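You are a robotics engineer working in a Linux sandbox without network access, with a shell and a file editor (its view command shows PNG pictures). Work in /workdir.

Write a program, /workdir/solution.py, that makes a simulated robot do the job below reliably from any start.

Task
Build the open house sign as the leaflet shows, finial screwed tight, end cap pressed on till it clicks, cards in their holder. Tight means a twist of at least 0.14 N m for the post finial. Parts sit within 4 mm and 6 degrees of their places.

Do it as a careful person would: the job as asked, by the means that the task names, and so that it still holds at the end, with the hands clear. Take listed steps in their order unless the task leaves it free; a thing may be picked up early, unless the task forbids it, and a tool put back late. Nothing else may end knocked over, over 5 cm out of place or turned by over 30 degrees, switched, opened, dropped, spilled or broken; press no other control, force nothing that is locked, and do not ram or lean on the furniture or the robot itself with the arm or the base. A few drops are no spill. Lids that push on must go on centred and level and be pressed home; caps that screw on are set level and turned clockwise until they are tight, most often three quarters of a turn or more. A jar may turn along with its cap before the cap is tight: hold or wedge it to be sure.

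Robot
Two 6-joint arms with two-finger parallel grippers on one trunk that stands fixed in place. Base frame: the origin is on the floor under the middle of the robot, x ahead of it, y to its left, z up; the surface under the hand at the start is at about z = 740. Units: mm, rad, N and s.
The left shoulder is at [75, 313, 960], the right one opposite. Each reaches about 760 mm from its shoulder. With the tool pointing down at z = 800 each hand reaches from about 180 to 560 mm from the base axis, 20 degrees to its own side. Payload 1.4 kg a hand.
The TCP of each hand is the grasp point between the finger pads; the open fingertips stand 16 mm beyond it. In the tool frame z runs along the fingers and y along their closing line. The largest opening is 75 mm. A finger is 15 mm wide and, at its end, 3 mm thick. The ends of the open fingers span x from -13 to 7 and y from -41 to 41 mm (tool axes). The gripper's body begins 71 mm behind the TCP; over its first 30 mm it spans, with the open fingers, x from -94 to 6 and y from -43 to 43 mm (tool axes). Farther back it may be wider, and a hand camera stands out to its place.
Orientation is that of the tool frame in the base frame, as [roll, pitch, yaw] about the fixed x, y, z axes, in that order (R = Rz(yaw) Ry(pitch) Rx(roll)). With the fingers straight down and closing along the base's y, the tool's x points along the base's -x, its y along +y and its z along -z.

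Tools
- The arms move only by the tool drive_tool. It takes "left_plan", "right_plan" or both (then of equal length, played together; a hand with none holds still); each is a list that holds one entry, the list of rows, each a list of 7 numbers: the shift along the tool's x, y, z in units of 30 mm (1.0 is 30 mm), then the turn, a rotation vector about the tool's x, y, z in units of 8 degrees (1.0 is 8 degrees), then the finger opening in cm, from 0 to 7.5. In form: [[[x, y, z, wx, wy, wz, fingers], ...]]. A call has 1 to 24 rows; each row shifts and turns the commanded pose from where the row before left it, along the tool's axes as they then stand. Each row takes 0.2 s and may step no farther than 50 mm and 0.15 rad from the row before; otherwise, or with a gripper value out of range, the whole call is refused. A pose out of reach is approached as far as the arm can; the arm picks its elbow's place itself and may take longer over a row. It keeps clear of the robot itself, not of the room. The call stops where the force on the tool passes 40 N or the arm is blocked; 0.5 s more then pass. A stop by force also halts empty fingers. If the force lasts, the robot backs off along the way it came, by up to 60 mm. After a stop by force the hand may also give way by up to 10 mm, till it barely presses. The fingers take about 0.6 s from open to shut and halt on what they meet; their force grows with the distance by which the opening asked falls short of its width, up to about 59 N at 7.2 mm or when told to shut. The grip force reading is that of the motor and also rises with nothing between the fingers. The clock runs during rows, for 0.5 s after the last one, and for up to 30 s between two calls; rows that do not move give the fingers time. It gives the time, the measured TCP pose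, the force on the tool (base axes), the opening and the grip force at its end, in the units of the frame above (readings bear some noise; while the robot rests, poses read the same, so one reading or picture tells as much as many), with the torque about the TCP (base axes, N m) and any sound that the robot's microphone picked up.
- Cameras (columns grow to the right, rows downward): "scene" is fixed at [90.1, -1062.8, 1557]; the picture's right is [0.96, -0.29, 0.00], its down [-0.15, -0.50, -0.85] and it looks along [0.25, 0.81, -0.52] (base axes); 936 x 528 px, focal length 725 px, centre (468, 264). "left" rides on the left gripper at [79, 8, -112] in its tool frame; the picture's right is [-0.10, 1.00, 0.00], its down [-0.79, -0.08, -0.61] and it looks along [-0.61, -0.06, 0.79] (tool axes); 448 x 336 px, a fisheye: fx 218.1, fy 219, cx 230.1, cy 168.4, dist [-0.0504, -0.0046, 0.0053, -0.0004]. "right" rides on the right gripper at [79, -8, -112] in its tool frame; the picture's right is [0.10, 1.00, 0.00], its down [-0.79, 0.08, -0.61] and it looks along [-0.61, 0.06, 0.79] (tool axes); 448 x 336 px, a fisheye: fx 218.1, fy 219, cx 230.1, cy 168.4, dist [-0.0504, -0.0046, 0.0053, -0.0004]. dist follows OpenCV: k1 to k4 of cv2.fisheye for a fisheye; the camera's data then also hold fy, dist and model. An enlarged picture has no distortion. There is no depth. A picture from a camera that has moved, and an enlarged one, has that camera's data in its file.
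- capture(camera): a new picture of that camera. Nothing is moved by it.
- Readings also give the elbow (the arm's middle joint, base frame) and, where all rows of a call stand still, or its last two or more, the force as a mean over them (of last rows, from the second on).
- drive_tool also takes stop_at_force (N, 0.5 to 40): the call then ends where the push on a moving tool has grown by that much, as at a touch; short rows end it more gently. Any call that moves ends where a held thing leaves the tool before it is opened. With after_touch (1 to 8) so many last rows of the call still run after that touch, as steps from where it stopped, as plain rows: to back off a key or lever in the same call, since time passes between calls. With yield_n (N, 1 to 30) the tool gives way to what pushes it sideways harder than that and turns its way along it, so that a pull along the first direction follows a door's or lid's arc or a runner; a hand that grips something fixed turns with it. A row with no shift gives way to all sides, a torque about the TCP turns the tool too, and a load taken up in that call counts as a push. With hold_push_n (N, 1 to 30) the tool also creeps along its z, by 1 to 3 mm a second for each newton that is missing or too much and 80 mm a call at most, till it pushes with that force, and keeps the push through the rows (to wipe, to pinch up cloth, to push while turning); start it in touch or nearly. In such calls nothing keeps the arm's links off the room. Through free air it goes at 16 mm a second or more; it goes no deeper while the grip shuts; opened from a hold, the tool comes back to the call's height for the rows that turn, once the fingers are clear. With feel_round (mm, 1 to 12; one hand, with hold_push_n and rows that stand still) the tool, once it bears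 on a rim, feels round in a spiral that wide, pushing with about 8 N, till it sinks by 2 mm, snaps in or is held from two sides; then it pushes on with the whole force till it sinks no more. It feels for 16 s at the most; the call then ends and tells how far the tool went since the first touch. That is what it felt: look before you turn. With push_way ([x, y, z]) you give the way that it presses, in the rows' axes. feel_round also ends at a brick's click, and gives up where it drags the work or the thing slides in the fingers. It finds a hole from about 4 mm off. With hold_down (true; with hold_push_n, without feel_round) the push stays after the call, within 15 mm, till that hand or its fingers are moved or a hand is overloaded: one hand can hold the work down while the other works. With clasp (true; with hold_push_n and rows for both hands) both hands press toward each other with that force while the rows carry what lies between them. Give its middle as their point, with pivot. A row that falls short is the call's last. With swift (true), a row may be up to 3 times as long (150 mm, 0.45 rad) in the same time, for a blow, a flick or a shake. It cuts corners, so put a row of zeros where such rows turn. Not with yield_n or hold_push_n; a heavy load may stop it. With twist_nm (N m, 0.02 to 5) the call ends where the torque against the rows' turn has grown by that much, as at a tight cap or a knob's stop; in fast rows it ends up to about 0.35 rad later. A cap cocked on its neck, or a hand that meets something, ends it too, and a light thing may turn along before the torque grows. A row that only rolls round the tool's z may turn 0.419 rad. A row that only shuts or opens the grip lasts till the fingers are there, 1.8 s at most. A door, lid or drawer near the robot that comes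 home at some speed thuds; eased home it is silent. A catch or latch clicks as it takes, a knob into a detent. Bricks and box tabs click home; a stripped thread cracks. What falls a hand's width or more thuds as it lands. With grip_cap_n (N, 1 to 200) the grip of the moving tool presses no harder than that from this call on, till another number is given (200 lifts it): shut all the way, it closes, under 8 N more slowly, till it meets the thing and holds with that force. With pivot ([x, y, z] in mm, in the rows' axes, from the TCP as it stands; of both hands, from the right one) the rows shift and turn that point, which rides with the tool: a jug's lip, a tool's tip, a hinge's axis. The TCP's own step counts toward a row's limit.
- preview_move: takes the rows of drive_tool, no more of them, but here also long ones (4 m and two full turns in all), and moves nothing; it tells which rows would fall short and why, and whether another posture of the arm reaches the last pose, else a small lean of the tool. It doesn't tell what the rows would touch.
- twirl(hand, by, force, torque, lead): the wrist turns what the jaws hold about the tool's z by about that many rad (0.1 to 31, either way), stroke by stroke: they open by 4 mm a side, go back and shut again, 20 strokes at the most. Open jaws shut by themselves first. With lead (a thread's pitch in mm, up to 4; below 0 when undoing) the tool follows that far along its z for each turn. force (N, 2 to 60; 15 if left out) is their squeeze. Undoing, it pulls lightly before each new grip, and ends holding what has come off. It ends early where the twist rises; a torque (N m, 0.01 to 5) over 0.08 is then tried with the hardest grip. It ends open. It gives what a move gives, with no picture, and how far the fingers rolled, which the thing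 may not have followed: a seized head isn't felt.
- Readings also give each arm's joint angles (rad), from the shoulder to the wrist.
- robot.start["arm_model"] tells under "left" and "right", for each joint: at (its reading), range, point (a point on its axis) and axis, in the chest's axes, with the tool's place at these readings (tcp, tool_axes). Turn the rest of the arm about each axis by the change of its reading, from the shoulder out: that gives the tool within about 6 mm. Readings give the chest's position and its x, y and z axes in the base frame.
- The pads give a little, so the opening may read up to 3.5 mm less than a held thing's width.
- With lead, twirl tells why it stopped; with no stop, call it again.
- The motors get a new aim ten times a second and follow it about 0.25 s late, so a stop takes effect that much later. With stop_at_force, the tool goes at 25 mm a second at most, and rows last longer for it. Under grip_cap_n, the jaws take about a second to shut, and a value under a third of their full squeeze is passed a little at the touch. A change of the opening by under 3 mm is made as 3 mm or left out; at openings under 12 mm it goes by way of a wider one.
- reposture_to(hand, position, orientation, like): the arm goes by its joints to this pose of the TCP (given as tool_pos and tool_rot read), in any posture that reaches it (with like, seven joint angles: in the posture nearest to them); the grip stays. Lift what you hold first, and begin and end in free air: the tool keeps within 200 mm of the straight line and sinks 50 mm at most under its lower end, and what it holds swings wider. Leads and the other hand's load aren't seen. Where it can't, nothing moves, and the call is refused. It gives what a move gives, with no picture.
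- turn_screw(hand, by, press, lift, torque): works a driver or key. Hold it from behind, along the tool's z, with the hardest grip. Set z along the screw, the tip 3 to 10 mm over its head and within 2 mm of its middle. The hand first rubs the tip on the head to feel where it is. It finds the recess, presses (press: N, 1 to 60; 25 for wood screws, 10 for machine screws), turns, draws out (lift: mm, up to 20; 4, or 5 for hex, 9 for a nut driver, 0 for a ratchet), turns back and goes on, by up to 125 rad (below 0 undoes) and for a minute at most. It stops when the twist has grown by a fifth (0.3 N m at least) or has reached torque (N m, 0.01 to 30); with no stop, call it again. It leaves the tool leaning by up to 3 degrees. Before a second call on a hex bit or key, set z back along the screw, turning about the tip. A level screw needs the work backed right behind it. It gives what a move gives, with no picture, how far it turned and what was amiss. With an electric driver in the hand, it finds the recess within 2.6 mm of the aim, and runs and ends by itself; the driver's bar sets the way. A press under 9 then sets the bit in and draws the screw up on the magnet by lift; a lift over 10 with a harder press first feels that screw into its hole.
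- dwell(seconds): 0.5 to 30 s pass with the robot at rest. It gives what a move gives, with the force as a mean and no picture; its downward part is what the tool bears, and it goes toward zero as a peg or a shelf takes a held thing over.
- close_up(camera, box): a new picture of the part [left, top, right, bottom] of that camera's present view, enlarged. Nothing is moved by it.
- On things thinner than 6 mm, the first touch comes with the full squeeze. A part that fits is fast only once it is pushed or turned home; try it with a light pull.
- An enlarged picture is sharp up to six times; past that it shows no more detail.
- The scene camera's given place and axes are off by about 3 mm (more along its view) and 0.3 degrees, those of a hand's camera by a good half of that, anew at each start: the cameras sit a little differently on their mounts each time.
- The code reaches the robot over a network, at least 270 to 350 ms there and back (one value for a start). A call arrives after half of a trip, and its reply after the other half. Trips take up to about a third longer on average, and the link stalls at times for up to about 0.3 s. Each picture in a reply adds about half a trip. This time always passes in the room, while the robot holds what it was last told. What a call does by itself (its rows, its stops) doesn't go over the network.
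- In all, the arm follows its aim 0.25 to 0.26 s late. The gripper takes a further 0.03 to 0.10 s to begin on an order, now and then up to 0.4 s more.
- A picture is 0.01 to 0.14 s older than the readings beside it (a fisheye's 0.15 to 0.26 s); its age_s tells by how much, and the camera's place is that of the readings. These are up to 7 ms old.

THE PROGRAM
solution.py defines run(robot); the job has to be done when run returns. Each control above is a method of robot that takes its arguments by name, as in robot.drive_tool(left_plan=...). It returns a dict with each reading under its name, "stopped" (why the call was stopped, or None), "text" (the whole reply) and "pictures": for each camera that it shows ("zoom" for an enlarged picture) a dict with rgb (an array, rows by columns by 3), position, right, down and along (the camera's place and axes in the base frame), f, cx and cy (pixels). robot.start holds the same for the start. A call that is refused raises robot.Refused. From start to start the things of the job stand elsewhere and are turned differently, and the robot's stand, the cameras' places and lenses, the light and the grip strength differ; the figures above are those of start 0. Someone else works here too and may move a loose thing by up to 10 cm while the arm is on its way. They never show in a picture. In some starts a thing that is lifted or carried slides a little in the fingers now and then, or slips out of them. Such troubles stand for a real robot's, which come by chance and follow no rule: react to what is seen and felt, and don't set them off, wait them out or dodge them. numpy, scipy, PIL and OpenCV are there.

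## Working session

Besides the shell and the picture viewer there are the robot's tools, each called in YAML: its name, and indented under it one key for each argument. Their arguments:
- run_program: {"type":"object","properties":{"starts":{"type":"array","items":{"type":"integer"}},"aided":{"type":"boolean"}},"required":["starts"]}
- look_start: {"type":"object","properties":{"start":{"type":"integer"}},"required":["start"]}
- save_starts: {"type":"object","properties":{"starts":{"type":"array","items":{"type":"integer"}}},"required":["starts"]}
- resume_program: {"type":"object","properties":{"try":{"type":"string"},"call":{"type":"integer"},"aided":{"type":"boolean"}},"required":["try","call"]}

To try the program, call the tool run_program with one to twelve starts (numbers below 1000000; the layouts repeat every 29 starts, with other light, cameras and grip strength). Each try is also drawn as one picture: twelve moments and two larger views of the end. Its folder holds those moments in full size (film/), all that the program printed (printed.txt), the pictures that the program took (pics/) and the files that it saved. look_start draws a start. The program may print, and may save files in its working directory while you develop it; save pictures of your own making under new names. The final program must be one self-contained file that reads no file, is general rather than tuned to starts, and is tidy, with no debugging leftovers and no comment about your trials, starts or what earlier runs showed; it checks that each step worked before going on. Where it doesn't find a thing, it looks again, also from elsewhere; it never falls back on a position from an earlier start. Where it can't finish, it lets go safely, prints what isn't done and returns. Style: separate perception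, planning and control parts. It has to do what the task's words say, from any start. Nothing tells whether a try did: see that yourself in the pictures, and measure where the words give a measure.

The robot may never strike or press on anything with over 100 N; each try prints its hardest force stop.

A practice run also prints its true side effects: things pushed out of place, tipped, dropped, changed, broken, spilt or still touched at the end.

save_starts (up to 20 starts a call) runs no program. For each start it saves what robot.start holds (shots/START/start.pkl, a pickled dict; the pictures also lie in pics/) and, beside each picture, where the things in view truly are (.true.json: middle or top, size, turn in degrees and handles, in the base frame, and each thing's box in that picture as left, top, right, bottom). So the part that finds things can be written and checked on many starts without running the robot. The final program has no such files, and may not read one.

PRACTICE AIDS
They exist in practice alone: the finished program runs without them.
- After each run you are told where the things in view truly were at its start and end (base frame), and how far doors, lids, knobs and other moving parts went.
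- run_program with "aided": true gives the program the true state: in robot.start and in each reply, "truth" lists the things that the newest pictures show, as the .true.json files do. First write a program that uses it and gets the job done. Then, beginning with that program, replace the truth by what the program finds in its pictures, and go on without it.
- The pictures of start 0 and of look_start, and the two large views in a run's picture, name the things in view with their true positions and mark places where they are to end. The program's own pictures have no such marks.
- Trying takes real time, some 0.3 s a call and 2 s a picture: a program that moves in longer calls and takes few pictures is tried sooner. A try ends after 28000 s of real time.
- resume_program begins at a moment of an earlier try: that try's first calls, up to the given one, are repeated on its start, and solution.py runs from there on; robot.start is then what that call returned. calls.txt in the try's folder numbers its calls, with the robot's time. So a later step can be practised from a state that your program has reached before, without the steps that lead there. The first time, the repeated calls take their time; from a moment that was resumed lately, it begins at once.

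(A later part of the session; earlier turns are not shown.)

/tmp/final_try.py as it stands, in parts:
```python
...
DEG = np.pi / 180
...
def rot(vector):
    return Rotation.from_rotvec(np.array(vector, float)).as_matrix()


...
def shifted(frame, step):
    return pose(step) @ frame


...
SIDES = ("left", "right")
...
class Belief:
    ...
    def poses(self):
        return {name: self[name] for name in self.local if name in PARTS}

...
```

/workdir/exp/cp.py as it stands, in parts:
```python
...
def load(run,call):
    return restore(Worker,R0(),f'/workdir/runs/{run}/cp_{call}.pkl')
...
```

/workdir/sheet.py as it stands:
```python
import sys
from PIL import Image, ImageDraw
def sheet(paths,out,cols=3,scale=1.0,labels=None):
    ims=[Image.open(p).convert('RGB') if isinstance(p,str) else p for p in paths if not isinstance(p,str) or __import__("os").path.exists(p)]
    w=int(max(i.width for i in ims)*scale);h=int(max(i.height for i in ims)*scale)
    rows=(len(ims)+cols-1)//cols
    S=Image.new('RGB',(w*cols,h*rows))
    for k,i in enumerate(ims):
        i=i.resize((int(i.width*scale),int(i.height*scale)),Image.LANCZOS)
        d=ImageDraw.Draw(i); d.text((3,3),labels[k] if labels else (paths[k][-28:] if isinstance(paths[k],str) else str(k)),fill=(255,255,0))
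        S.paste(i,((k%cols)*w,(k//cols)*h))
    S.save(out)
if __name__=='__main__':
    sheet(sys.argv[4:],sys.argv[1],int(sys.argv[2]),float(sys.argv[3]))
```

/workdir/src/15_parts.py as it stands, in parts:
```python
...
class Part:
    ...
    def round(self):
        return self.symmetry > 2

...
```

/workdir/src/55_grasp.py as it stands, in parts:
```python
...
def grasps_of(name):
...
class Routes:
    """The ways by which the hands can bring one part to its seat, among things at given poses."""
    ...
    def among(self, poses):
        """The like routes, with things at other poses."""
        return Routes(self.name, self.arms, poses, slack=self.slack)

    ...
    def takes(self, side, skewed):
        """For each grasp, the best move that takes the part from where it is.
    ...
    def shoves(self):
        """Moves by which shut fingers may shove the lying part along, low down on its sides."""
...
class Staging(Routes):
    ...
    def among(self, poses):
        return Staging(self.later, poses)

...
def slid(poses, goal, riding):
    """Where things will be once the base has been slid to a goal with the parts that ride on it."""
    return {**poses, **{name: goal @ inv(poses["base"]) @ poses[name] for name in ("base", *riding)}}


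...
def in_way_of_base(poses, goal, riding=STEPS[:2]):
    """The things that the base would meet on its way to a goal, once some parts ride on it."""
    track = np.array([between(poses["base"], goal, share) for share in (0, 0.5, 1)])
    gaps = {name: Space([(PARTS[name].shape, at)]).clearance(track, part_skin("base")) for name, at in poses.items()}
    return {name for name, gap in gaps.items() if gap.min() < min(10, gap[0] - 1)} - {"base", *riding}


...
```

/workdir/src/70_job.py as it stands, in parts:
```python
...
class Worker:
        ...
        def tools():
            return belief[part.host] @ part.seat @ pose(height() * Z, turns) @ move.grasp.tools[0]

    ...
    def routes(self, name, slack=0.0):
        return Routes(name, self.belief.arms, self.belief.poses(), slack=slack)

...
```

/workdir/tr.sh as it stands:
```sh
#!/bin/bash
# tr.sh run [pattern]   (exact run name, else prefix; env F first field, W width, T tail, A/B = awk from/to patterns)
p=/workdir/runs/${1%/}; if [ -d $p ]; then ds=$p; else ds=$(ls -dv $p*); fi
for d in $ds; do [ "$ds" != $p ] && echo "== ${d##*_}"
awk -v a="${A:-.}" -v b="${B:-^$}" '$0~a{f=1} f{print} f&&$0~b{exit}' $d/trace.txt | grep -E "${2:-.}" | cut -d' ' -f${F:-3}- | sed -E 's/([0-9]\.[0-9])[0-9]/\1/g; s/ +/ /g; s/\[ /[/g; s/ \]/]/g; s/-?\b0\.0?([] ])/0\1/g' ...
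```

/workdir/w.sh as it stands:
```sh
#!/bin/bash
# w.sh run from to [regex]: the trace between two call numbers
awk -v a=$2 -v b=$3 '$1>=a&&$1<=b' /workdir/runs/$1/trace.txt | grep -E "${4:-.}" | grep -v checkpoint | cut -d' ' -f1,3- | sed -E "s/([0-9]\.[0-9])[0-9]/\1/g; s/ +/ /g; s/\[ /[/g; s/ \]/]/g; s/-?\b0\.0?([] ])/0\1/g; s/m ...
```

View /workdir/runs/052_start96/film.png

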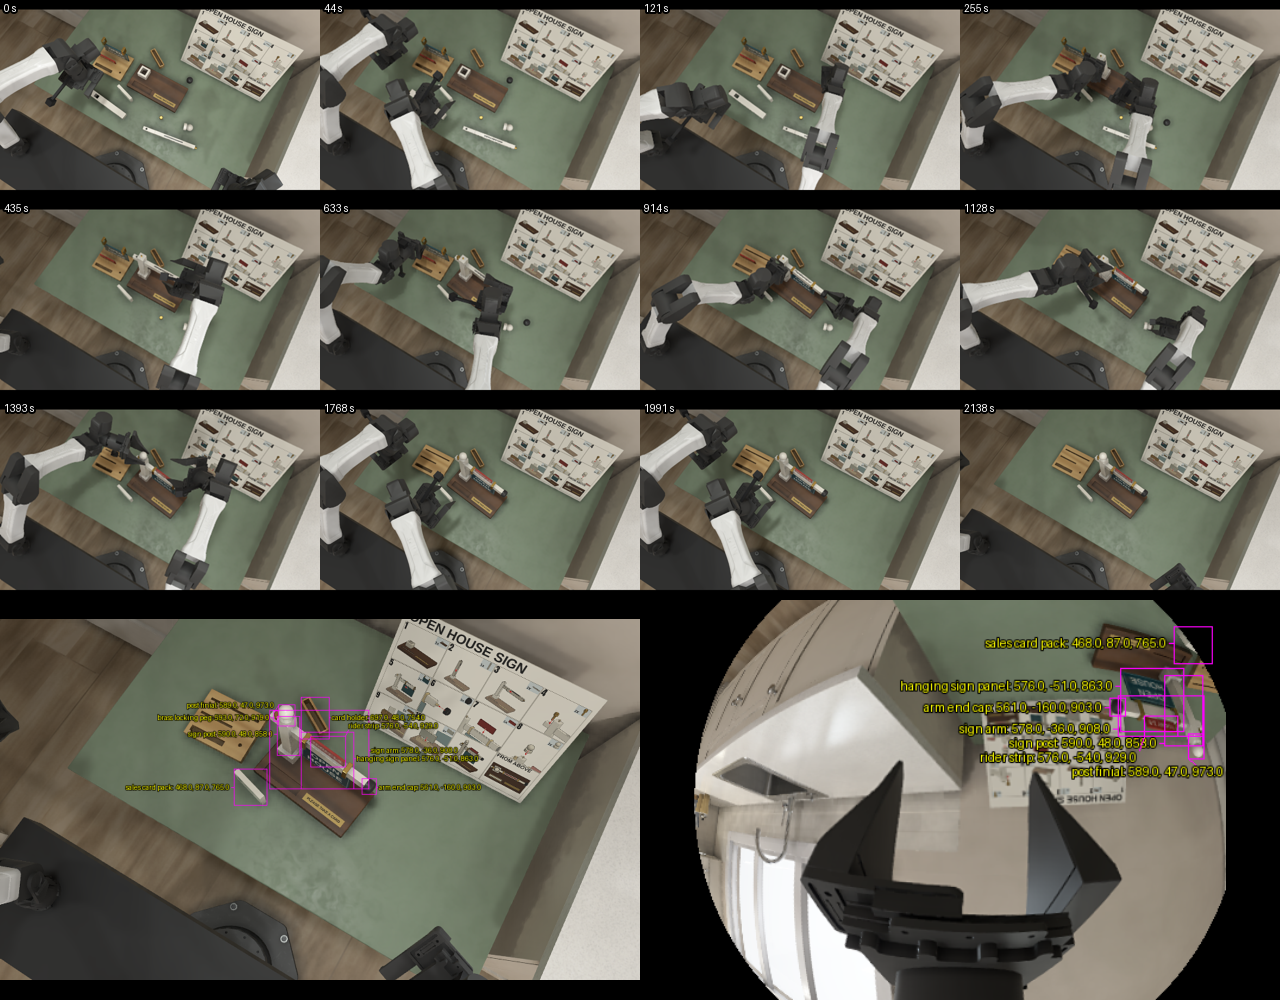

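```bash
cd /workdir && cat src/20_kin.py | sed -n 1,161p; cat src/50_space.py
```

```text
# ======================================================================================
# Models: the robot
# ======================================================================================

SIDES = ("left", "right")
OTHER = dict(zip(SIDES, SIDES[::-1]))
WIDEST = 75.0
FINGERTIP = 16.0
CAMERA_SPOT = (79, 0, -112)


def boxes(*ends):
    shape = Shape()
    for low, high in ends:
        shape.solid(corners(low, high), ANY)
    return shape


def make_finger(side):
    """A finger of the shut gripper, in the tool's frame."""
    def cut(z, x_low, x_high, y_low, y_high):
        return [(x, side * y, z) for x in (x_low, x_high) for y in (y_low, y_high)]

    cuts = [cut(FINGERTIP, -5, 6, 0, 3), cut(-8, -28, 6.5, 0, 6.5), cut(-44, -70, 7, 0, 20), cut(-55, -96, 7, 0, 25),
            cut(-74, -96, 8, 0, 26)]
    finger = Shape()
    for near, far in zip(cuts, cuts[1:]):
        finger.solid(np.array(near + far, float), BLACK)
    return finger


FINGERS = {side: make_finger(side) for side in (-1, 1)}
PALM = boxes(((-94, -48, -92), (11, 48, -68)), ((-74, -30, -200), (-14, 30, -90)))
CAMERA_BOOM = boxes(((-14, -12, -135), (80, 12, -118)), ((76, -21, -138), (104, 21, -106)))
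LIMBS = {
    1: boxes(((-42, -45, -60), (42, 45, 305))),
    2: boxes(((-40, -45, -40), (60, 45, 90)), ((40, -35, 28), (278, 35, 92))),
    3: boxes(((-32, -42, -32), (45, 42, 70)), ((36, -42, -25), (112, 42, 100))),
}
STAND = (boxes(((-140, -490, 0), (170, 490, 860)), ((-140, -490, 860), (130, 490, 900)),
               ((-110, -55, 900), (60, 55, 1500)), ((-110, -90, 1500), (220, 90, 1900))), pose())


def axis_turns(axis, angles):
    i, j = (axis + 1) % 3, (axis + 2) % 3
    out = np.zeros(np.shape(angles) + (3, 3))
    out[..., axis, axis] = 1
    out[..., i, i] = out[..., j, j] = np.cos(angles)
    out[..., j, i] = np.sin(angles)
    out[..., i, j] = -out[..., j, i]
    return out


def hand_bodies(tool, gap, boom=True):
    fingers = [(finger, tool @ pose(side * gap / 2 * Y)) for side, finger in FINGERS.items()]
    return fingers + [(PALM, tool)] + [(CAMERA_BOOM, tool)] * boom


class Kinematics:
    """One arm. Its six angles are zero with the upper arm upright and the tool pointing ahead.

    flaws says how the arm differs from its drawing: the offsets of the six joints, the twist of
    its foot, and how far joints 2 to 5 sag for each N m. With no flaws it is the arm as read.
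    """

    AXES = (2, 1, 1, 1, 2, 0)
    LINKS = np.array([[0, 0, 0], [20, 0, 0], [0, 0, 264], [245, 0, 60], [74, 0, 0], [0, 0, 0]], float)
    TOOL = pose((166.3, 0, -44), rot(Y * np.pi / 2))
    WEIGHTS = ((1, 14.4, (0, 0, 132)), (2, 9.6, (122, 0, 54)), (3, 4.6, (58, 0, 54)), (4, 3.9, (0, 0, 0)),
               (5, 5.4, (75, 0, 0)))
    STIFFNESS = np.array([400, 400, 400, 17, 17, 17]) * 1000  # N mm for each rad
    READ_ZERO = np.array([0, 0, np.pi / 2, 0, np.pi / 2, 0])
    READ_INDEX = [0, 1, 3, 4, 5, 6]
    LEAST_FOLD = 0.2

    def __init__(self, side, start):
        model = start["arm_model"][side]
        mirror = -1 if side == "left" else 1
        self.origin = np.array(start["chest position"]) + np.array(model["point"][0]) * (1, 1, 0)
        self.signs = np.array([mirror, 1, 1, 1, -mirror, mirror])
        ends = self.angles(np.transpose(model["range"]))
        self.low, self.high = ends.min(0), ends.max(0)
        self.straight = -np.arctan2(self.LINKS[3, 0], self.LINKS[3, 2])
        self.low[2] = self.straight + self.LEAST_FOLD
        self.flaws = np.zeros(16)
        self.shunned = []  # postures in which the present step has gone wrong

    def angles(self, readings):
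        return (np.array(readings)[..., self.READ_INDEX] - self.READ_ZERO) * self.signs

    def foot(self):
        return pose(self.origin) @ screw(self.flaws[6:12])

    def chain(self, angles):
        frame, out = self.foot(), []
        for j, axis in enumerate(self.AXES):
            frame = frame @ pose(self.LINKS[j], axis_turns(axis, angles[..., j]))
            out.append(frame)
        return out + [frame @ self.TOOL]

    def loads(self, q):
        """The torques (N m) that the arm's weight puts on its joints."""
        frames, torques = self.chain(q), np.zeros(q.shape)
        for link, weight, at in self.WEIGHTS:
            centre = (frames[link] @ pose(at))[..., :3, 3]
            for j in range(1, min(link, 4) + 1):
                lever, axis = centre - frames[j][..., :3, 3], frames[j][..., :3, self.AXES[j]]
                torques[..., j] += weight / 1000 * (lever[..., 0] * axis[..., 1] - lever[..., 1] * axis[..., 0])
        return torques

    def play(self, q):
        """How far the joints truly are from their readings."""
        return self.flaws[:6] + self.loads(q) * np.r_[0, self.flaws[12:], 0] if self.flaws.any() else 0.0

    def frames(self, q):
        """The frames of the six links and of the tool."""
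        q = np.asarray(q, float)
        return self.chain(q + self.play(q))

    def tool(self, q):
        return self.frames(q)[-1]

    def bodies(self, q, gap, boom=True):
        frames = self.frames(q)
        return [(shape, frames[link]) for link, shape in LIMBS.items()] + hand_bodies(frames[-1], gap, boom)

    def jacobian(self, q, point=None):
        """The tool's twist (shift of a point or the TCP, then turn) for a unit turn of each joint."""
        frames = self.frames(q)
        point = frames[-1][..., :3, 3] if point is None else point
        return np.stack([np.concatenate([np.cross(f[..., :3, a], point - f[..., :3, 3]), f[..., :3, a]], -1)
                         for f, a in zip(frames, self.AXES)], -1)

    def compliance(self, q, point):
        """How far a point that moves with the tool gives way for each newton."""
        levers = self.jacobian(q, point)[..., :3, :]
        return levers / self.STIFFNESS @ np.swapaxes(levers, -1, -2)

    def solve(self, tool):
        """Joint angles for tool poses, and the room left to the nearest limit (below 0: out of reach)."""
        wrist = inv(self.foot()) @ tool @ inv(self.TOOL)
        at = wrist[..., :3, 3]
        yaw = np.arctan2(at[..., 1], at[..., 0])
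        axes = axis_turns(2, -yaw) @ wrist[..., :3, :3]
        pitch = np.arctan2(-axes[..., 2, 0], axes[..., 0, 0])
        bend = np.arcsin(np.clip(axes[..., 1, 0], -1, 1))
        roll = np.arctan2(-axes[..., 1, 2], axes[..., 1, 1])
        out = np.hypot(at[..., 0], at[..., 1]) - self.LINKS[1, 0] - self.LINKS[4, 0] * np.cos(pitch)
        up = at[..., 2] + self.LINKS[4, 0] * np.sin(pitch)
        upper, fore = self.LINKS[2, 2], norm(self.LINKS[3])
        cosine = (out ** 2 + up ** 2 - upper ** 2 - fore ** 2) / (2 * upper * fore)
        fold = np.arccos(np.clip(cosine, -1, np.cos(0.8 * self.LEAST_FOLD)))
        shoulder = np.arctan2(out, up) - np.arctan2(fore * np.sin(fold), upper + fore * np.cos(fold))
        elbow = fold + self.straight
        angles = np.stack([yaw, shoulder, elbow, wrap(pitch - shoulder - elbow), bend, roll], -1)
        q = angles - self.play(angles - self.play(angles))
        below = q - self.low
        below[..., 2] = np.cos(self.LEAST_FOLD) - cosine
        return q, np.minimum(below, self.high - q).min(-1)


# ======================================================================================
# Planning: free space
# ======================================================================================

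AMPLE = 25.0  # clearances are not measured beyond this


def make_hand_skin():
    """Points on the hand, how each moves with the opening, and how far each is from the fingertips."""
    def from_tip(points):
        return norm(points - FINGERTIP * Z)

    skins = [(shape.skin(lambda p: min(3 + 0.17 * from_tip(p), 13 if p[2] > -72 else 40)), side)
             for side, shape in [*FINGERS.items(), (0, PALM), (0, CAMERA_BOOM)]]
    points = np.vstack([skin for skin, _ in skins])
    return points, np.vstack([np.tile(side * Y / 2, (len(skin), 1)) for skin, side in skins]), from_tip(points)


HAND_SKIN, HAND_SLIDE, HAND_LEVERS = make_hand_skin()
LIMB_SKINS = {link: shape.skin(lambda p: 55) for link, shape in LIMBS.items()}
LIMB_SKINS[1] = LIMB_SKINS[1][LIMB_SKINS[1][:, 2] > 150]
SLENDER_SKINS = {part.shape: part.shape.skin(lambda p: 16) for part in PARTS.values() if part.host}


@functools.cache
def part_skin(name):
    return PARTS[name].shape.skin(lambda p: 12)


class Space:
    """Things to keep clear of, as (shape, pose). Clearances are given for whole stacks of poses."""

    def __init__(self, things):
        self.things = [(shape, inv(frame).astype(np.float32)) for shape, frame in things]
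        self.slender = [(SLENDER_SKINS[shape], frame) for shape, frame in things if shape in SLENDER_SKINS]

    def clearance(self, frames, skin, margins=0.0):
        least, margins = np.full(len(frames), AMPLE), np.broadcast_to(margins, len(skin))
        middle = (skin.min(0) + skin.max(0)) / 2
        radius = (norm(skin - middle) + margins).max()
        frames, skin = frames.astype(np.float32), skin.astype(np.float32)
        for shape, back in self.things:
            local = back @ frames
            outside = np.abs(apply(local, [middle])[:, 0] - shape.middle) - (shape.high - shape.middle)
            near = np.flatnonzero((norm(np.maximum(outside, 0)) < radius + least) & (least > -AMPLE))
            if len(near):
                points = local[near, :3, :3] @ skin.T + local[near, :3, 3:]
                outside = np.maximum(points - shape.high[:, None], shape.low[:, None] - points).max(1)
                which, point = np.nonzero(outside - margins < least[near, None])
                if len(which):
                    np.minimum.at(least, near[which], shape.distance(points[which, :, point]) - margins[point])
        return least

    def of_bulk(self, frames, shape, margin):
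        """The clearance of a bulky body from those things that might pass between the points of its skin."""
        body, backs = Space([(shape, pose())]), inv(frames)
        return [body.clearance(backs @ frame, skin, margin) for skin, frame in self.slender]

    def of_hand(self, tools, gap, sway=0.04):
        """The clearance of a hand that may be turned by an angle about its fingertips."""
        return np.min([self.clearance(tools, HAND_SKIN + gap * HAND_SLIDE, sway * HAND_LEVERS),
                       *self.of_bulk(tools, PALM, 100 * sway), *self.of_bulk(tools, CAMERA_BOOM, 140 * sway)], 0)

    def of_limbs(self, frames):
        return np.min([*(self.clearance(frames[link], skin, 8.0) for link, skin in LIMB_SKINS.items()),
                       *self.of_bulk(frames[2], LIMBS[2], 8.0), *self.of_bulk(frames[3], LIMBS[3], 8.0)], 0)

    def of_arm(self, arm, q, gap, load=None):
        """The clearance of a whole arm, also from itself; a load is (part, pose in the tool's frame)."""
        frames = arm.frames(q)
        found, outermost = [self.of_limbs(frames), self.of_hand(frames[-1], gap)], HAND_SKIN[HAND_SKIN[:, 0] > 60]
        if load:
            carried = apply(load[1], part_skin(load[0]))
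            found, outermost = found + [self.clearance(frames[-1], carried)], np.vstack([outermost, carried])
        found += [Space([(LIMBS[k], pose())]).clearance(inv(frames[k]) @ frames[-1], outermost) for k in (1, 2)]
        return np.min(found, 0)
```

```bash
cd /workdir && sed -n 14,74p src/15_parts.py; cat > exp/t9.py <<'E'
from cp import *
import time
for run,call in (('052_start96',51),('052_start96',77),('052_start96',142),('052_start96',236),('052_start96',1053)):
    w=load(run,call); B=w.belief
    print(run,call,'holder',B['holder'][:3,3],'base',B['base'][:3,3],w.built)
    for slack in (0,2):
        r=w.routes('holder',slack)
        for side in SIDES:
            t=r.takes(side,True); c=np.array([m.cost for m in t]); g=grasps_of('holder')
            ok=np.isfinite(c)
            print(' ',slack,side,ok.sum(),[(round(c[k],1),round(g.costs[k],1),g.widths[k]) for k in np.argsort(c+g.costs)[:3] if ok[k]])
    bare={k:v for k,v in B.poses().items() if k in('holder','bench','leaflet')}
    if call==51:
        r=Routes('holder',B.arms,bare)
        for side in SIDES:
            t=r.takes(side,True); c=np.array([m.cost for m in t]); ok=np.isfinite(c)
            print('  bare',side,ok.sum(),[(round(c[k],1),round(g.costs[k],1),g.widths[k],(t[k].part@t[k].grasp.tools[0])[:3,2].round(2)) for k in np.argsort(c+g.costs)[:3] if ok[k]])
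E
cd exp && python3 t9.py | sed 's/np.float64//g'
```

```text
    shape: Shape
    paint: int                 # the colour by which it is found
    symmetry: int              # turns about z that leave it the same
    rests: tuple = (UPRIGHT,)  # ways to stand or lie, the usual one first
    pinches: tuple = ()        # (middle, closing line, width, cost)
    host: str = None
    seat: np.ndarray = None    # its pose in the host's frame
    way: np.ndarray = None     # the way in, in the host's frame
    travel: float = 0.0        # from the first touch to the seat
    noses: tuple = ((0, 0, 0),)  # the points of the part that enter, one after the other
    corner: tuple = None       # from the nose to a corner, if it is to enter corner first
    inset: tuple = (3.5,) * 3  # that corner is set this far inside the mouth
    hollow: bool = False       # the nose goes round its host, not into it
    steady: tuple = (0,)       # the costs of setting it down in the first of these ways
    bite: float = 4.0          # this deep in a mouth, it is surely in
    spare: float = 0.0         # it may be let go this far short of the seat
    lift: float = 0.0          # on its way in it rides this far above the seat
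    yaws: tuple = (0, 360)     # the range of degrees by which it may be turned in its usual rest
    footing: float = 0.0       # it first stands in the rack, this far above the table

    @property
    def round(self):
        return self.symmetry > 2

    @property
    def turns(self):
        return pose(axes=rot(np.arange(self.symmetry)[:, None] * Z * 2 * np.pi / self.symmetry))


def make_parts():
    base = Shape().block((-130, -65, 0), (130, 65, 22), BROWN, 3, [((-109.7, -52.7, 17), (-10.3, -25.3, 22))])
    base.block((-108, 2, 18), (-62, 48, 56), WHITE, 3, [((-99.3, 10.7, 18), (-70.7, 39.3, 56))])
    base.sticker((5, -49, 22.5), (115, -31, 22.5), LABEL, Z)
    bench = Shape().solid(corners((-900, 440, 0), (900, 500, 900)), ANY).solid(corners((565, -190, 0), (900, 440, 165)), ANY)
    rack = Shape().block((-80, -65, 0), (80, 65, 18), TAN, 1, [((-70.4, -53.2, 4), (21.3, -38.3, 18))])
    rack.hole((57.5, -30, 18), Z, 4.5)
    leaflet = Shape().wedge([(x, y, z) for x in (-210, 210) for y, z in ((-97, 1), (-95, 0), (50, 265), (52, 264))], WHITE)
    leaflet.solid(np.array([(side * x, y, z) for side in (-1, 1) for x, y, z in ((208, -94, 0), (190, 45, 240), (190, 96, 0))], float), ANY)
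    post = Shape().block((-14, -14, 0), (14, 14, 200), WHITE, 1.5, [((-14, -8.25, 150.2), (14, 8.25, 172.5))])
    post.rod(pose(), [(2.9, 200), (2.9, 210), (2, 211)], BRASS)
    arm = Shape().block((-56, -8, -28), (186, 8, 0), WHITE, 1, [((43, -2.85, -8), (130, 2.85, 0)),
                                                               ((-56, -8, -28), (0, 8, -22))])
    arm.hole((-39.5, 0, 0), Z, 4.1).rod(pose((186, 0, -14), ON_END.T), [(5, 0), (5, 8.6), (3.6, 10)], BRASS)
    arm.line(np.array([-56.0, -8, -22]), np.array([-56.0, 8, -22]), -X, -Z, 1)
    for side in (-Y, Y):
        arm.line(8 * side + (-56, 0, -22), 8 * side + (0, 0, -22), side, -Z, 1)
    arm.edges = arm.edges[arm.distance(arm.edges[:, :3]) < 0.5]
    peg = Shape().rod(pose(), [(2.7, 0), (3.85, 1.3), (3.85, 26)], BRASS).rod(pose(), [(8, 26), (8, 38), (6, 40)], BRASS)
    panel = Shape().block((-65, -2.5, 0), (65, 2.5, 79), TEAL, 0.5)
    for x in (-52, 52):
        panel.block((x - 5, -12.3, 85.7), (x + 5, 12.3, 122.7), BRASS, 1, [((x - 5, -9.15, 88.8), (x + 5, 9.15, 119.7))])
        panel.solid(corners((x - 4, -2.5, 79), (x + 4, 2.5, 85.7)), BRASS)
    cap = Shape().rod(pose(), [(15, 0), (15, 11.5)], BLACK).dome((0, 0, 11.5), (15, 15, 7.5), BLACK)
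    cap.edges = cap.edges[cap.edges[:, 2] < 1]
    rider = Shape().block((-42, -2.5, 0), (42, 2.5, 32), RED, 1)
    finial = Shape().rod(pose(), [(16, 0), (16, 11)], WHITE, 0.3).dome((0, 0, 27), (15, 15, 15), WHITE)
    finial.hole((0, 0, 0), -Z, 3.3)
    holder = Shape().block((-49, -13, 0), (49, 13, 28), TAN, 1, [((-45.5, -7.5, 4), (45.5, 7.5, 28))])
    cards = Shape().block((-44.5, -6.5, 0), (44.5, 6.5, 51), WHITE, 1)
    return {
052_start96 51 holder [695.15  51.22 739.88] base [568.74 -21.96 740.  ] ['base']
  0 left 0 []
  0 right 0 []
  2 left 2 [((21.2), (13.4), (5.5)), ((21.2), (13.4), (5.5))]
  2 right 0 []
  bare left 146 [((14.4), (12.6), (5.5), array([ 0.71,  0.08, -0.7 ])), ((14.4), (12.6), (5.5), array([ 0.71,  0.08, -0.7 ])), ((14.6), (12.6), (5.5), array([ 0.75,  0.24, -0.62]))]
  bare right 26 [((11.3), (1.9), (26.0), array([ 0.56,  0.52, -0.64])), ((11.3), (1.9), (26.0), array([ 0.56,  0.52, -0.64])), ((14.4), (1.0), (26.0), array([ 0.56,  0.52, -0.64]))]
052_start96 77 holder [695.02  51.18 739.86] base [568.39 -22.08 740.  ] ['base']
  0 left 0 []
  0 right 0 []
  2 left 2 [((21.2), (13.4), (5.5)), ((21.2), (13.4), (5.5))]
  2 right 0 []
052_start96 142 holder [694.93  51.19 739.82] base [568.1  -21.94 740.  ] ['base', 'post']
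  0 left 0 []
  0 right 0 []
  2 left 0 []
  2 right 0 []
052_start96 236 holder [694.92  51.18 739.82] base [568.19 -22.07 740.  ] ['base', 'post', 'arm']
  0 left 0 []
  0 right 0 []
  2 left 0 []
  2 right 0 []
052_start96 1053 holder [694.75  51.33 739.79] base [550.89 -28.2  740.  ] ['base', 'post', 'arm', 'peg', 'panel', 'cap', 'rider', 'finial']
  0 left 0 []
  0 right 0 []
  2 left 0 []
  2 right 0 []
```

```bash
cd /workdir && for r in 74 103; do echo == $r; F=1 W=150 ./tr.sh 052_start$r 'MOVE (holder|.*staging)|BASE|TROUBLE|slide ' | cut -d' ' -f1,3- | sed -E 's/\] \[[^]]*,[^]]*\] ([0-9])/] \1/' | uniq -f1 | head -75; done
```

```text
== 74
64 BASE [-42. 0 -6.]
64 MOVE holder shove None inf 2.0 staging
158 TROUBLE the arm has turned too far in the hand
252 MOVE holder shove None inf 2.0 staging
266 slide [-22.5 -8.4 -6.6] [-15.2 -5.5 -5.4 1.0 1.5 -3.6] [10.5, -3.6, -6.0] 27.6 off 1mm 0deg
268 slide [-11.9 -6.3 -3.9] [-4.0 -3.0 -6.1 1.0 2.2 -0.8] [10.7, -1.9, -4.3] 27.6 off 2mm 1deg
270 slide [-8.2 -5.0 -2.6] [1.4 -1.5 -5.8 0.9 2.2 0.5] [10.8, 0.5, -5.0] 27.6 off 2mm 1deg
272 slide [-3.9 -2.7 -1.3] [6.3 1.1 -5.5 0.8 2.1 2.3] [8.5, 5.2, -3.5] 27.6 off 3mm 1deg
1067 TROUBLE the rider doesn't go home
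1160 MOVE holder sidestep None 22.0 2.0 
1175 slide [-20.9 2.9 -5.6] [-18. -2.2 -0.3 0 1.8 -2.9] [13.1, -0.4, -0.1] 27.6 off 1mm 0deg
1177 slide [-6.8 2.5 -2.6] [-0.4 -3.2 0.2 0 1.6 1.4] [8.0, -4.9, 4.1] 28.0 off 1mm 0deg
1179 slide [-2.1 2.1 -0.8] [5.6 -4.1 0.5 0 1.3 3.6] [7.5, -6.5, 7.0] 28.0 off 2mm 0deg
1194 MOVE holder take right 56.0 
1204 TROUBLE the holder isn't where it should lie
1228 MOVE holder take left 41.8 
1244 MOVE holder set down left 30.8 
1258 MOVE holder take left 21.7 
1273 TROUBLE a move was stopped: stopped in row 6 (left hand): the held thing left the tool; the commanded pose is now the measured one
1295 MOVE holder take right 30.0 
1301 TROUBLE the right hand met something
1318 MOVE holder take right 32.0 
1335 MOVE holder hand over right 26.9 
1356 MOVE holder place left 5.0 
1403 TROUBLE the sign isn't where it was
1431 slide [-1.1 -1.8 3.3] [-0.9 -4.4 -1.4 -1.0 0.4 -0.5] [-13.6, 11.1, 7.6] 28.4 off 23mm 0deg
1433 slide [1.5 -3.1 2.5] [-1.0 -0.7 -2.4 -0.4 0.6 -2.2] [-7.3, 11.6, 5.5] 28.8 off 21mm 1deg
1435 slide [-1.1 -1.1 0.8] [-3.7 1.2 -3.1 -0.2 0.9 -4.7] [-8.3, 12.5, 5.6] 29.6 off 24mm 1deg
1449 TROUBLE the base isn't back in its place
1474 slide [12.8 -3.5 2.6] [6.7 -1.4 -0.2 -0.1 0 1.2] [-14.2, 1.4, 5.5] 27.6 off 8mm 0deg
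1476 slide [2.2 -0.6 1.9] [-5.6 0 -1.3 -0.5 0.4 -0.9] [-11.1, 5.0, 4.6] 28.4 off 18mm 1deg
1478 slide [-0.3 1. 0.8] [-8.2 0.1 -1.2 -0.6 0.7 -1.8] [-11.1, 5.3, 4.8] 28.4 off 21mm 2deg
1491 TROUBLE the base isn't back in its place
1597 slide [22.6 -10.0 6.3] [17.3 -4.1 -1.7 1.2 0.2 3.3] [-3.1, 11.0, 3.0] 28.0 off 1mm 0deg
1599 slide [13.1 -1.3 2.3] [8.7 4.4 -1.4 1.6 0.4 0.1] [-1.8, 10.6, 2.7] 27.8 off 1mm 0deg
1601 slide [11.4 0.5 2.3] [4.8 5.9 -1.1 1.5 1.0 -0.4] [-11.1, 9.1, 1.8] 27.8 off 1mm 0deg
1601 TROUBLE the left hand can't reach that far
1628 slide [9.7 0.8 2.0] [6.9 2.9 0 0.4 0 1.9] [-14.0, -1.1, 5.8] 27.6 off 3mm 0deg
1630 slide [6.3 2.1 1.6] [0 3.2 -1.0 0.6 0.2 1.1] [-15.9, -2.7, 7.2] 27.6 off 5mm 1deg
1632 slide [2.5 3.4 1.1] [-5.6 3.8 -2.6 0.5 0.4 0.5] [-15.7, -2.2, 7.0] 27.6 off 9mm 1deg
== 103
50 BASE [-42. 0 -6.]
50 MOVE holder shove None inf 2.0 staging
104 TROUBLE the arm isn't where it should lie
222 MOVE holder shove None inf 2.0 staging
235 slide [-21.1 -9.8 -7.2] [-13.0 -6.2 -2.4 0.9 1.2 -3.3] [10.9, -1.9, 0.1] 27.7 off 3mm 0deg
237 slide [-10.9 -8.1 -4.6] [-1.6 -4.3 -2.9 0.8 1.5 -0.2] [10.3, -2.3, -0.1] 27.7 off 4mm 0deg
239 slide [-7.6 -6.1 -3.2] [2.2 -2.7 -1.8 0.6 1.6 1.4] [8.8, 0.4, 0.3] 27.7 off 4mm 0deg
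241 slide [-2.8 -2.6 -1.4] [6.5 0 -1.6 0.4 1.6 3.2] [9.8, 2.2, 0.3] 27.7 off 4mm 1deg
936 MOVE holder sidestep None 21.9 2.0 
951 slide [-19.3 1.6 -6.0] [-11.6 -3.0 -0.6 0.1 0.7 -2.4] [13.6, 1.3, -0.7] 27.7 off 4mm 0deg
953 slide [-5.8 1.8 -2.7] [3.9 -5.1 -0.6 -0.1 0.5 2.1] [11.1, -3.7, -0.6] 28.1 off 4mm 0deg
955 slide [0.2 1.2 -0.8] [11.0 -5.7 -0.4 -0.1 0.1 4.5] [7.8, -6.4, 1.1] 28.5 off 4mm 0deg
971 MOVE holder take right 54.1 
988 MOVE holder set down right 26.1 
1002 MOVE holder take left 9.9 
1016 MOVE holder place left 7.2 
1103 TROUBLE the sign isn't where it was
1132 slide [-6.4 -12.5 -0.6] [-6.4 -12.5 -2.8 -1.6 0.8 -2.3] [-10.6, 15.1, 9.0] 29.6 off 35mm 4deg
1134 slide [-7.4 -5.9 -1.2] [-7.4 -5.9 -3.2 -0.9 1.2 -3.2] [-5.4, 13.1, 3.7] 29.3 off 35mm 3deg
1136 slide [-4.4 -2.1 -1.3] [-4.4 -2.1 -3.6 -0.9 1.3 -3.4] [-3.0, 13.4, 3.4] 29.3 off 33mm 2deg
1158 TROUBLE the base isn't back in its place
1184 slide [2.5 -11.5 1.4] [-0.5 -6.3 0.4 -0.6 -0.1 -0.6] [-5.8, 12.4, 3.1] 27.7 off 4mm 1deg
1186 slide [-1.6 -6.0 -0.7] [-5.3 -0.6 -0.1 -0.7 0 -2.7] [-6.1, 12.4, 3.1] 27.7 off 4mm 0deg
1188 slide [-2.0 -4.1 -1.1] [-6.6 0.2 1.1 -0.9 0 -3.7] [-8.9, 13.5, 4.9] 28.1 off 4mm 0deg
```

```bash
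cd /workdir && W=170 ./w.sh 052_start103 1088 1136 'fit|slide|steer|LAG|TROUBLE|TEXT' | head -50; awk '$1>=1098&&$1<=1104 || $1>=1128&&$1<=1133' runs/052_start103/calls.txt | cut -c1-200
```

```text
1089 #325 base++++++++ n2004 f66 w58 0.3mm 0.2deg
1089 #326 panel n296 f52 w41 0.0mm 0.1deg
1094 #327 base++++++++ n853 f60 w51 2.2mm 0.4deg
1095 steer -30.0 [-0.6 1.0 -1.6] [0 0 0.3]
1096 steer -16 [0 0 -1.4] [0 0 0.2]
1097 steer -6 [0.2 0.2 -0.8] [0 0 0.3]
1099 #328 base++++++++ n715 f65 w50 1.1mm 0.3deg
1100 steer 0 [0 0.2 -0.9] [-0.2 0 0.4]
1103 #329 base++++++++ n393 f21 w6 4.0mm 4.2deg
1103 TROUBLE the sign isnt where it was
1103 WHERE slide_back slide_base check_sign
1112 #330 base++++++++ n791 f61 w54 40.6mm 4.0deg
1112 #331 base++++++++ n8 f65 w49 0.1mm 0.0deg
1112 #332 base++++++++ n438 f63 w50 0.1mm 0.0deg
1114 #333 rack n408 f63 w35 0.2mm 0.0deg
1115 #334 leaflet n397 f87 w60 0.1mm 0.0deg
1117 #335 cards n289 f87 w63 0.1mm 0.0deg
1123 #336 base++++++++ n785 f62 w44 2.1mm 0.3deg
1124 steer -30.0 [-0.5 -0.1 -0.1] [-0.2 0 0.1]
1125 steer -16 [1.5 -0.7 0.3] [-0.6 -0.2 0.1]
1126 steer -6 [-0.4 -0.6 0.9] [-0.5 -0.1 0]
1128 #337 base++++++++ n683 f63 w46 1.3mm 0.2deg
1129 steer 0 [0.3 -0.4 0.8] [-0.4 -0.1 0]
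1132 #338 base++++++++ n357 f26 w6 3.2mm 2.2deg
1132 slide [-6.4 -12.5 -0.6] [-6.4 -12.5 -2.8 -1.6 0.8 -2.3] [-10.6 15.1 9.0] [-0.4 0.4 -1.4] 29.6 off 35mm 4deg
1134 #339 base++++++++ n360 f29 w7 6.8mm 0.7deg
1134 slide [-7.4 -5.9 -1.2] [-7.4 -5.9 -3.2 -0.9 1.2 -3.2] [-5.4 13.1 3.7] [-0.3 -0.2 -1.0] 29.3 off 35mm 3deg
1136 #340 base++++++++ n365 f29 w5 2.4mm 0.6deg
1136 slide [-4.4 -2.1 -1.3] [-4.4 -2.1 -3.6 -0.9 1.3 -3.4] [-3.0 13.4 3.4] [-0.5 -0.2 -1.0] 29.3 off 33mm 2deg
1098 1801.9 s capture
1099 1802.3 s close_up
1100 1803.9 s drive_tool
1101 1805.6 s drive_tool
1102 1809.6 s drive_tool
1103 1809.9 s close_up
1104 1811.8 s drive_tool
1128 1855.4 s close_up
1129 1857.0 s drive_tool
1130 1858.6 s drive_tool
1131 1861.2 s drive_tool
1132 1861.6 s close_up
1133 1864.6 s drive_tool
```

```bash
cd /workdir && r=runs/052_start103; python3 sheet.py v/a.png 2 0.8 $r/f328.jpg $r/f329.jpg $r/f337.jpg $r/f338.jpg
```

```text
(no output)
```

View /workdir/v/a.png

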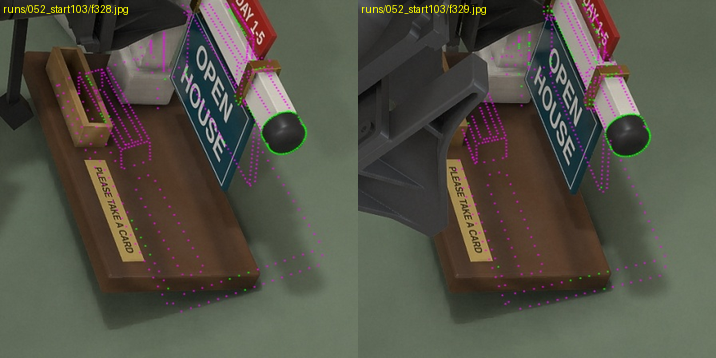

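```bash
cd /workdir && cat > exp/t9.py <<'E'
from cp import *
import time
g=grasps_of('holder')
def best(r):
    out=[]
    for side in SIDES:
        t=r.takes(side,True); c=np.array([m.cost for m in t])+g.costs; k=c.argmin()
        if np.isfinite(c[k]):
            T=t[k].part@t[k].grasp.tools[0]
            out.append((round(c[k],1),side[0],g.widths[k],round(np.degrees(np.arcsin(-T[2,2]))),round(T[2,3]-740)))
    return sorted(out)
for run,call in (('052_start96',77),('052_start74',64)):
    w=load(run,call); B=w.belief; P=B.poses()
    print(run,call,'holder',B['holder'][:3,3],'base',B['base'][:3,3],B['leaflet'][:3,3],B.arms['left'].low,B.arms['left'].high)
    bare={k:v for k,v in P.items() if k!='base'}
    r=Routes('holder',B.arms,bare); t0=time.time(); print(' no base',best(r),time.time()-t0)
    res=[]
    for m in r.shoves():
        b=best(r.among({**bare,'holder':m.part}))
        if b: res.append((b[0],round(m.cost,1),m.side,m.step[:2].round(),m.part[:2,3].round()))
    for x in sorted(res,key=lambda x:x[0][0]+x[1]/3)[:4]: print('   shove',x)
    for d in (50,85,120,160):
        for a in range(120,300,30):
            step=rot(a*DEG*Z)@X*d; goal=shifted(P['base'],step); met=in_way_of_base(P,goal,())
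            Q={k:v for k,v in slid(P,goal,()).items() if k not in met or k=='holder'}
            print('  ',d,a,met,best(Routes('holder',B.arms,Q)))
E
cd exp && python3 t9.py | sed 's/np.float64//g; s/array//g; s/[(]\([0-9.]*\)[)]/\1/g'
```

```text
052_start96 77 holder [695.02  51.18 739.86] base [568.39 -22.08 740.  ] [ 846.11 -259.63  740.  ] [-3.02 -1.54 -1.13 -1.54 -1.54 -2.06] [2.58 2.06 1.48 1.54 1.54 2.06]
 no base [(13.0, 'r', 26.0, 40, 22), (27.2, 'l', 5.5, 39, 29)] 1.1474506855010986
   shove ((8.0, 'r', 26.0, 40, 22), 6.5, 'right', ([-34.,  21.]), ([682.,  62.]))
   shove ((8.7, 'r', 26.0, 40, 22), 6.5, 'right', ([-17.,  11.]), ([689.,  58.]))
   shove ((17.2, 'r', 26.0, 40, 22), 5.3, 'right', ([ 17., -11.]), ([712.,  40.]))
   shove ((27.4, 'l', 5.5, 39, 29), 1.9, 'right', ([11., 17.]), ([708.,  66.]))
   50 120 {'rack', 'cards'} [(29.0, 'l', 5.5, 47, 34)]
   50 150 {'cards', 'peg'} [(27.3, 'l', 5.5, 47, 30)]
   50 180 {'cards', 'peg'} [(29.4, 'l', 5.5, 47, 34)]
   50 210 {'cards', 'peg'} [(29.4, 'l', 5.5, 47, 34)]
   50 240 set [(30.2, 'l', 5.5, 52, 34)]
   50 270 set [(30.2, 'l', 5.5, 52, 34)]
   85 120 {'rack', 'cards'} [(27.3, 'l', 5.5, 47, 30)]
   85 150 {'rack', 'cards', 'peg'} [(27.3, 'l', 5.5, 47, 30), (31.7, 'r', 5.5, 39, 29)]
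   85 180 {'cards', 'peg'} [(27.3, 'l', 5.5, 47, 30), (30.9, 'r', 5.5, 39, 33)]
   85 210 {'cards', 'peg'} [(27.3, 'l', 5.5, 47, 30), (31.7, 'r', 5.5, 39, 29)]
   85 240 {'finial', 'peg'} [(29.1, 'l', 5.5, 53, 31)]
   85 270 set [(29.1, 'l', 5.5, 53, 31)]
   120 120 {'rack', 'panel', 'cards', 'rider'} [(13.0, 'r', 26.0, 40, 22), (27.0, 'l', 5.5, 44, 30)]
   120 150 {'post', 'rack', 'cards', 'peg'} [(13.0, 'r', 26.0, 40, 22), (27.2, 'l', 5.5, 39, 29)]
   120 180 {'post', 'arm', 'cards', 'peg'} [(13.0, 'r', 26.0, 40, 22), (27.2, 'l', 5.5, 39, 29)]
   120 210 {'finial', 'arm', 'cards', 'peg'} [(13.0, 'r', 26.0, 40, 22), (27.3, 'l', 5.5, 47, 30)]
   120 240 {'finial', 'cards', 'peg'} [(28.0, 'l', 5.5, 51, 26)]
   120 270 set [(28.0, 'l', 5.5, 51, 26)]
   160 120 {'rack', 'cards'} [(13.0, 'r', 26.0, 40, 22), (27.2, 'l', 5.5, 39, 29)]
   160 150 {'post', 'peg', 'rack', 'arm', 'cards'} [(13.0, 'r', 26.0, 40, 22), (27.2, 'l', 5.5, 39, 29)]
   160 180 {'post', 'arm', 'cards', 'peg'} [(13.0, 'r', 26.0, 40, 22), (27.2, 'l', 5.5, 39, 29)]
   160 210 {'post', 'finial', 'peg', 'arm', 'cards'} [(13.0, 'r', 26.0, 40, 22), (27.2, 'l', 5.5, 39, 29)]
   160 240 {'finial', 'peg', 'cap', 'arm', 'cards'} [(28.0, 'l', 5.5, 51, 26), (30.9, 'r', 5.5, 39, 33)]
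   160 270 {'cap'} [(19.2, 'r', 26.0, 40, 19), (28.0, 'l', 5.5, 51, 26)]
052_start74 64 holder [713.15 -54.68 739.83] base [521.55 -74.53 740.  ] [ 731.83 -330.5   740.04] [-3.02 -1.54 -1.13 -1.54 -1.54 -2.06] [2.58 2.06 1.48 1.54 1.54 2.06]
 no base [(18.6, 'r', 26.0, 40, 22)] 0.9287371635437012
   shove ((7.6, 'r', 26.0, 40, 22), 8.2, 'left', ([-25., -31.]), ([704., -69.]))
   shove ((12.3, 'r', 26.0, 40, 22), 8.2, 'left', ([-13., -16.]), ([710., -63.]))
   shove ((29.3, 'r', 5.5, 46, 29), 2.0, 'right', ([13., 16.]), ([720., -49.]))
   shove ((29.6, 'r', 5.5, 49, 34), 2.4, 'right', ([ 16., -13.]), ([726., -69.]))
   50 120 {'cards'} [(30.6, 'r', 5.5, 55, 31)]
   50 150 set [(29.5, 'r', 5.5, 55, 31)]
   50 180 set [(29.0, 'r', 5.5, 55, 35)]
   50 210 set [(29.7, 'r', 5.5, 55, 31)]
   50 240 set [(30.8, 'r', 5.5, 45, 33)]
   50 270 set [(29.5, 'r', 5.5, 37, 29)]
   85 120 {'post', 'cards'} [(29.6, 'r', 5.5, 55, 31)]
   85 150 {'post', 'cards'} [(18.6, 'r', 26.0, 40, 22)]
   85 180 {'post'} [(18.6, 'r', 26.0, 40, 22)]
   85 210 {'post'} [(21.9, 'r', 26.0, 40, 19)]
   85 240 {'cap'} [(27.3, 'r', 5.5, 42, 29)]
   85 270 {'cap'} [(27.7, 'r', 5.5, 42, 29)]
   120 120 {'rack', 'post', 'cards'} [(22.3, 'r', 26.0, 40, 19)]
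   120 150 {'post', 'cards'} [(18.6, 'r', 26.0, 40, 22)]
   120 180 {'post', 'arm'} [(18.6, 'r', 26.0, 40, 22)]
   120 210 {'post', 'arm'} [(18.6, 'r', 26.0, 40, 22)]
   120 240 {'finial'} [(20.5, 'r', 26.0, 40, 19)]
   120 270 {'finial', 'cap'} [(20.8, 'r', 26.0, 40, 22)]
   160 120 {'rack', 'post', 'cards'} [(18.6, 'r', 26.0, 40, 22)]
   160 150 {'post', 'arm', 'cards'} [(18.6, 'r', 26.0, 40, 22)]
   160 180 {'post', 'arm'} [(18.6, 'r', 26.0, 40, 22)]
   160 210 {'post', 'arm'} [(18.6, 'r', 26.0, 40, 22)]
   160 240 {'finial', 'arm', 'cap'} [(18.6, 'r', 26.0, 40, 22)]
   160 270 {'finial', 'cap'} [(18.6, 'r', 26.0, 40, 22)]
```

```bash
cd /workdir && W=150 ./w.sh 052_start154 1060 1200 'holder|rack|gap|TROUBLE|TEXT|held' | head -40; ls runs/052_start154/f3[3-6]*.jpg | xargs -n1 basename | tr '\n' ' '
```

```text
1061 #362 rack n459 f62 w45
1063 #364 holder n247 f63 w42 0.9mm 0.1deg
1065 MOVE holder take left 40.6 
1070 #367 holder n150 f68 w44 2.2mm 0.5deg
1075 #369 holder n126 f61 w46 1.3mm 0.2deg
1078 gap 4.6 5.5
1081 #371 holder n109 f66 w38 0.7mm 3.3deg
1081 held [3.4 0.2 3.5 0.2 -11.0 0.1]
1081 MOVE holder set down left 11.9 
1086 #373 holder n177 f74 w54 1.3mm 0.6deg
1095 #375 holder n149 f73 w46 1.2mm 0.5deg
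1095 MOVE holder take left 5.9 
1098 #377 holder n206 f57 w40 2.5mm 0.4deg
1103 #379 holder n206 f62 w44 1.1mm 0.1deg
1105 gap 25.2 26.0
1109 #381 holder n220 f68 w55 0.7mm 0.6deg
1109 held [-0.1 0.2 -0.6 0.4 0.3 -0.4]
1109 MOVE holder place left 3.4 
1110 TEXT drive_tool stopped in row 8 (left hand): the held thing left the tool; the commanded pose is now the measured one
1111 TROUBLE a move was stopped: stopped in row 8 (left hand): the held thing left the tool; the commanded pose is now the measured one
1128 #389 rack n457 f59 w46 0.0mm 0.1deg
1130 twins holder [47+0 48+0 48-13 47-13 68+0 73+23 75+23 69+0]
1130 #391 holder n142 f74 w51 p97
1132 twins holder [68+0 70+0 67+23 67+26 47-15 53+0 51+0 46-13]
1132 #392 holder n152 f67 w46 p93
1134 twins holder [68+23 68+23 69+0 68+3 45+0 47-16 47-14 52+0]
1134 #393 holder n152 f68 w48 p93
1134 FIND holder 0 0.7 off 7mm 0deg
1146 gap 24.1 24.6
1168 MOVE holder take left 13.1 
1172 #408 holder n205 f60 w46 0.5mm 0.3deg
1177 #410 holder n184 f61 w45 1.7mm 0.2deg
1179 gap 37.1 26.0
1179 TROUBLE the fingers shut to 37 mm on the holder
1194 #418 rack n437 f16 w6 3.1mm 1.8deg
1196 #419 rack n185 f64 w48
1196 FIND rack 0 0.6 off 8mm 0deg
1198 #421 holder n266 f4 w2 0.9mm 0.2deg
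1200 twins holder [64+0 63+0 50+0 51+3 82+0 79+35 78+30 82+0]
1200 #422 holder n147 f79 w59 p98
f341.jpg f342.jpg f344.jpg f345.jpg f346.jpg f362.jpg f363.jpg f364.jpg f365.jpg f366.jpg f367.jpg f368.jpg f369.jpg 
```

```bash
cd /workdir && r=runs/052_start154; W=150 ./w.sh 052_start154 1172 1330 'steer 0|gap|MOVE|FIND holder' | head -40; python3 sheet.py v/a.png 1 0.9 $r/f408.jpg $r/f410.jpg
```

```text
1178 steer 0 [-0.3 -0.4 0.1] [0.4 0 0]
1179 gap 37.1 26.0
1204 FIND holder 0 0.7 off 7mm 0deg
1210 MOVE holder take left 14.7 
1220 steer 0 [-0.5 -0.1 0.4] [0 0.2 0]
1221 gap 36.8 26.0
1247 FIND holder 0 0.7 off 7mm 0deg
1249 MOVE holder take left 16.7 
1259 steer 0 [0.4 -0.7 1.1] [-0.1 0 0]
1260 steer 0 [0.2 -0.8 0.3] [-0.1 0 0]
1261 gap 36.8 26.0
1287 FIND holder 0 0.7 off 7mm 1deg
1289 MOVE arm reseat right 3.8 2.2 1.7 1.1
1299 steer 0 [0 0 -0.8] [0.1 0.1 0.3]
1300 gap 15.4 16
1312 MOVE holder take left 14.4 
1322 steer 0 [1.1 -0.3 0.9] [-0.5 -0.5 -0.1]
1323 steer 0 [1.2 0.3 0.1] [-0.5 -0.5 0]
1324 steer 0 [1.2 0.3 0.1] [-0.5 -0.5 0]
1325 gap 37.1 26.0
```

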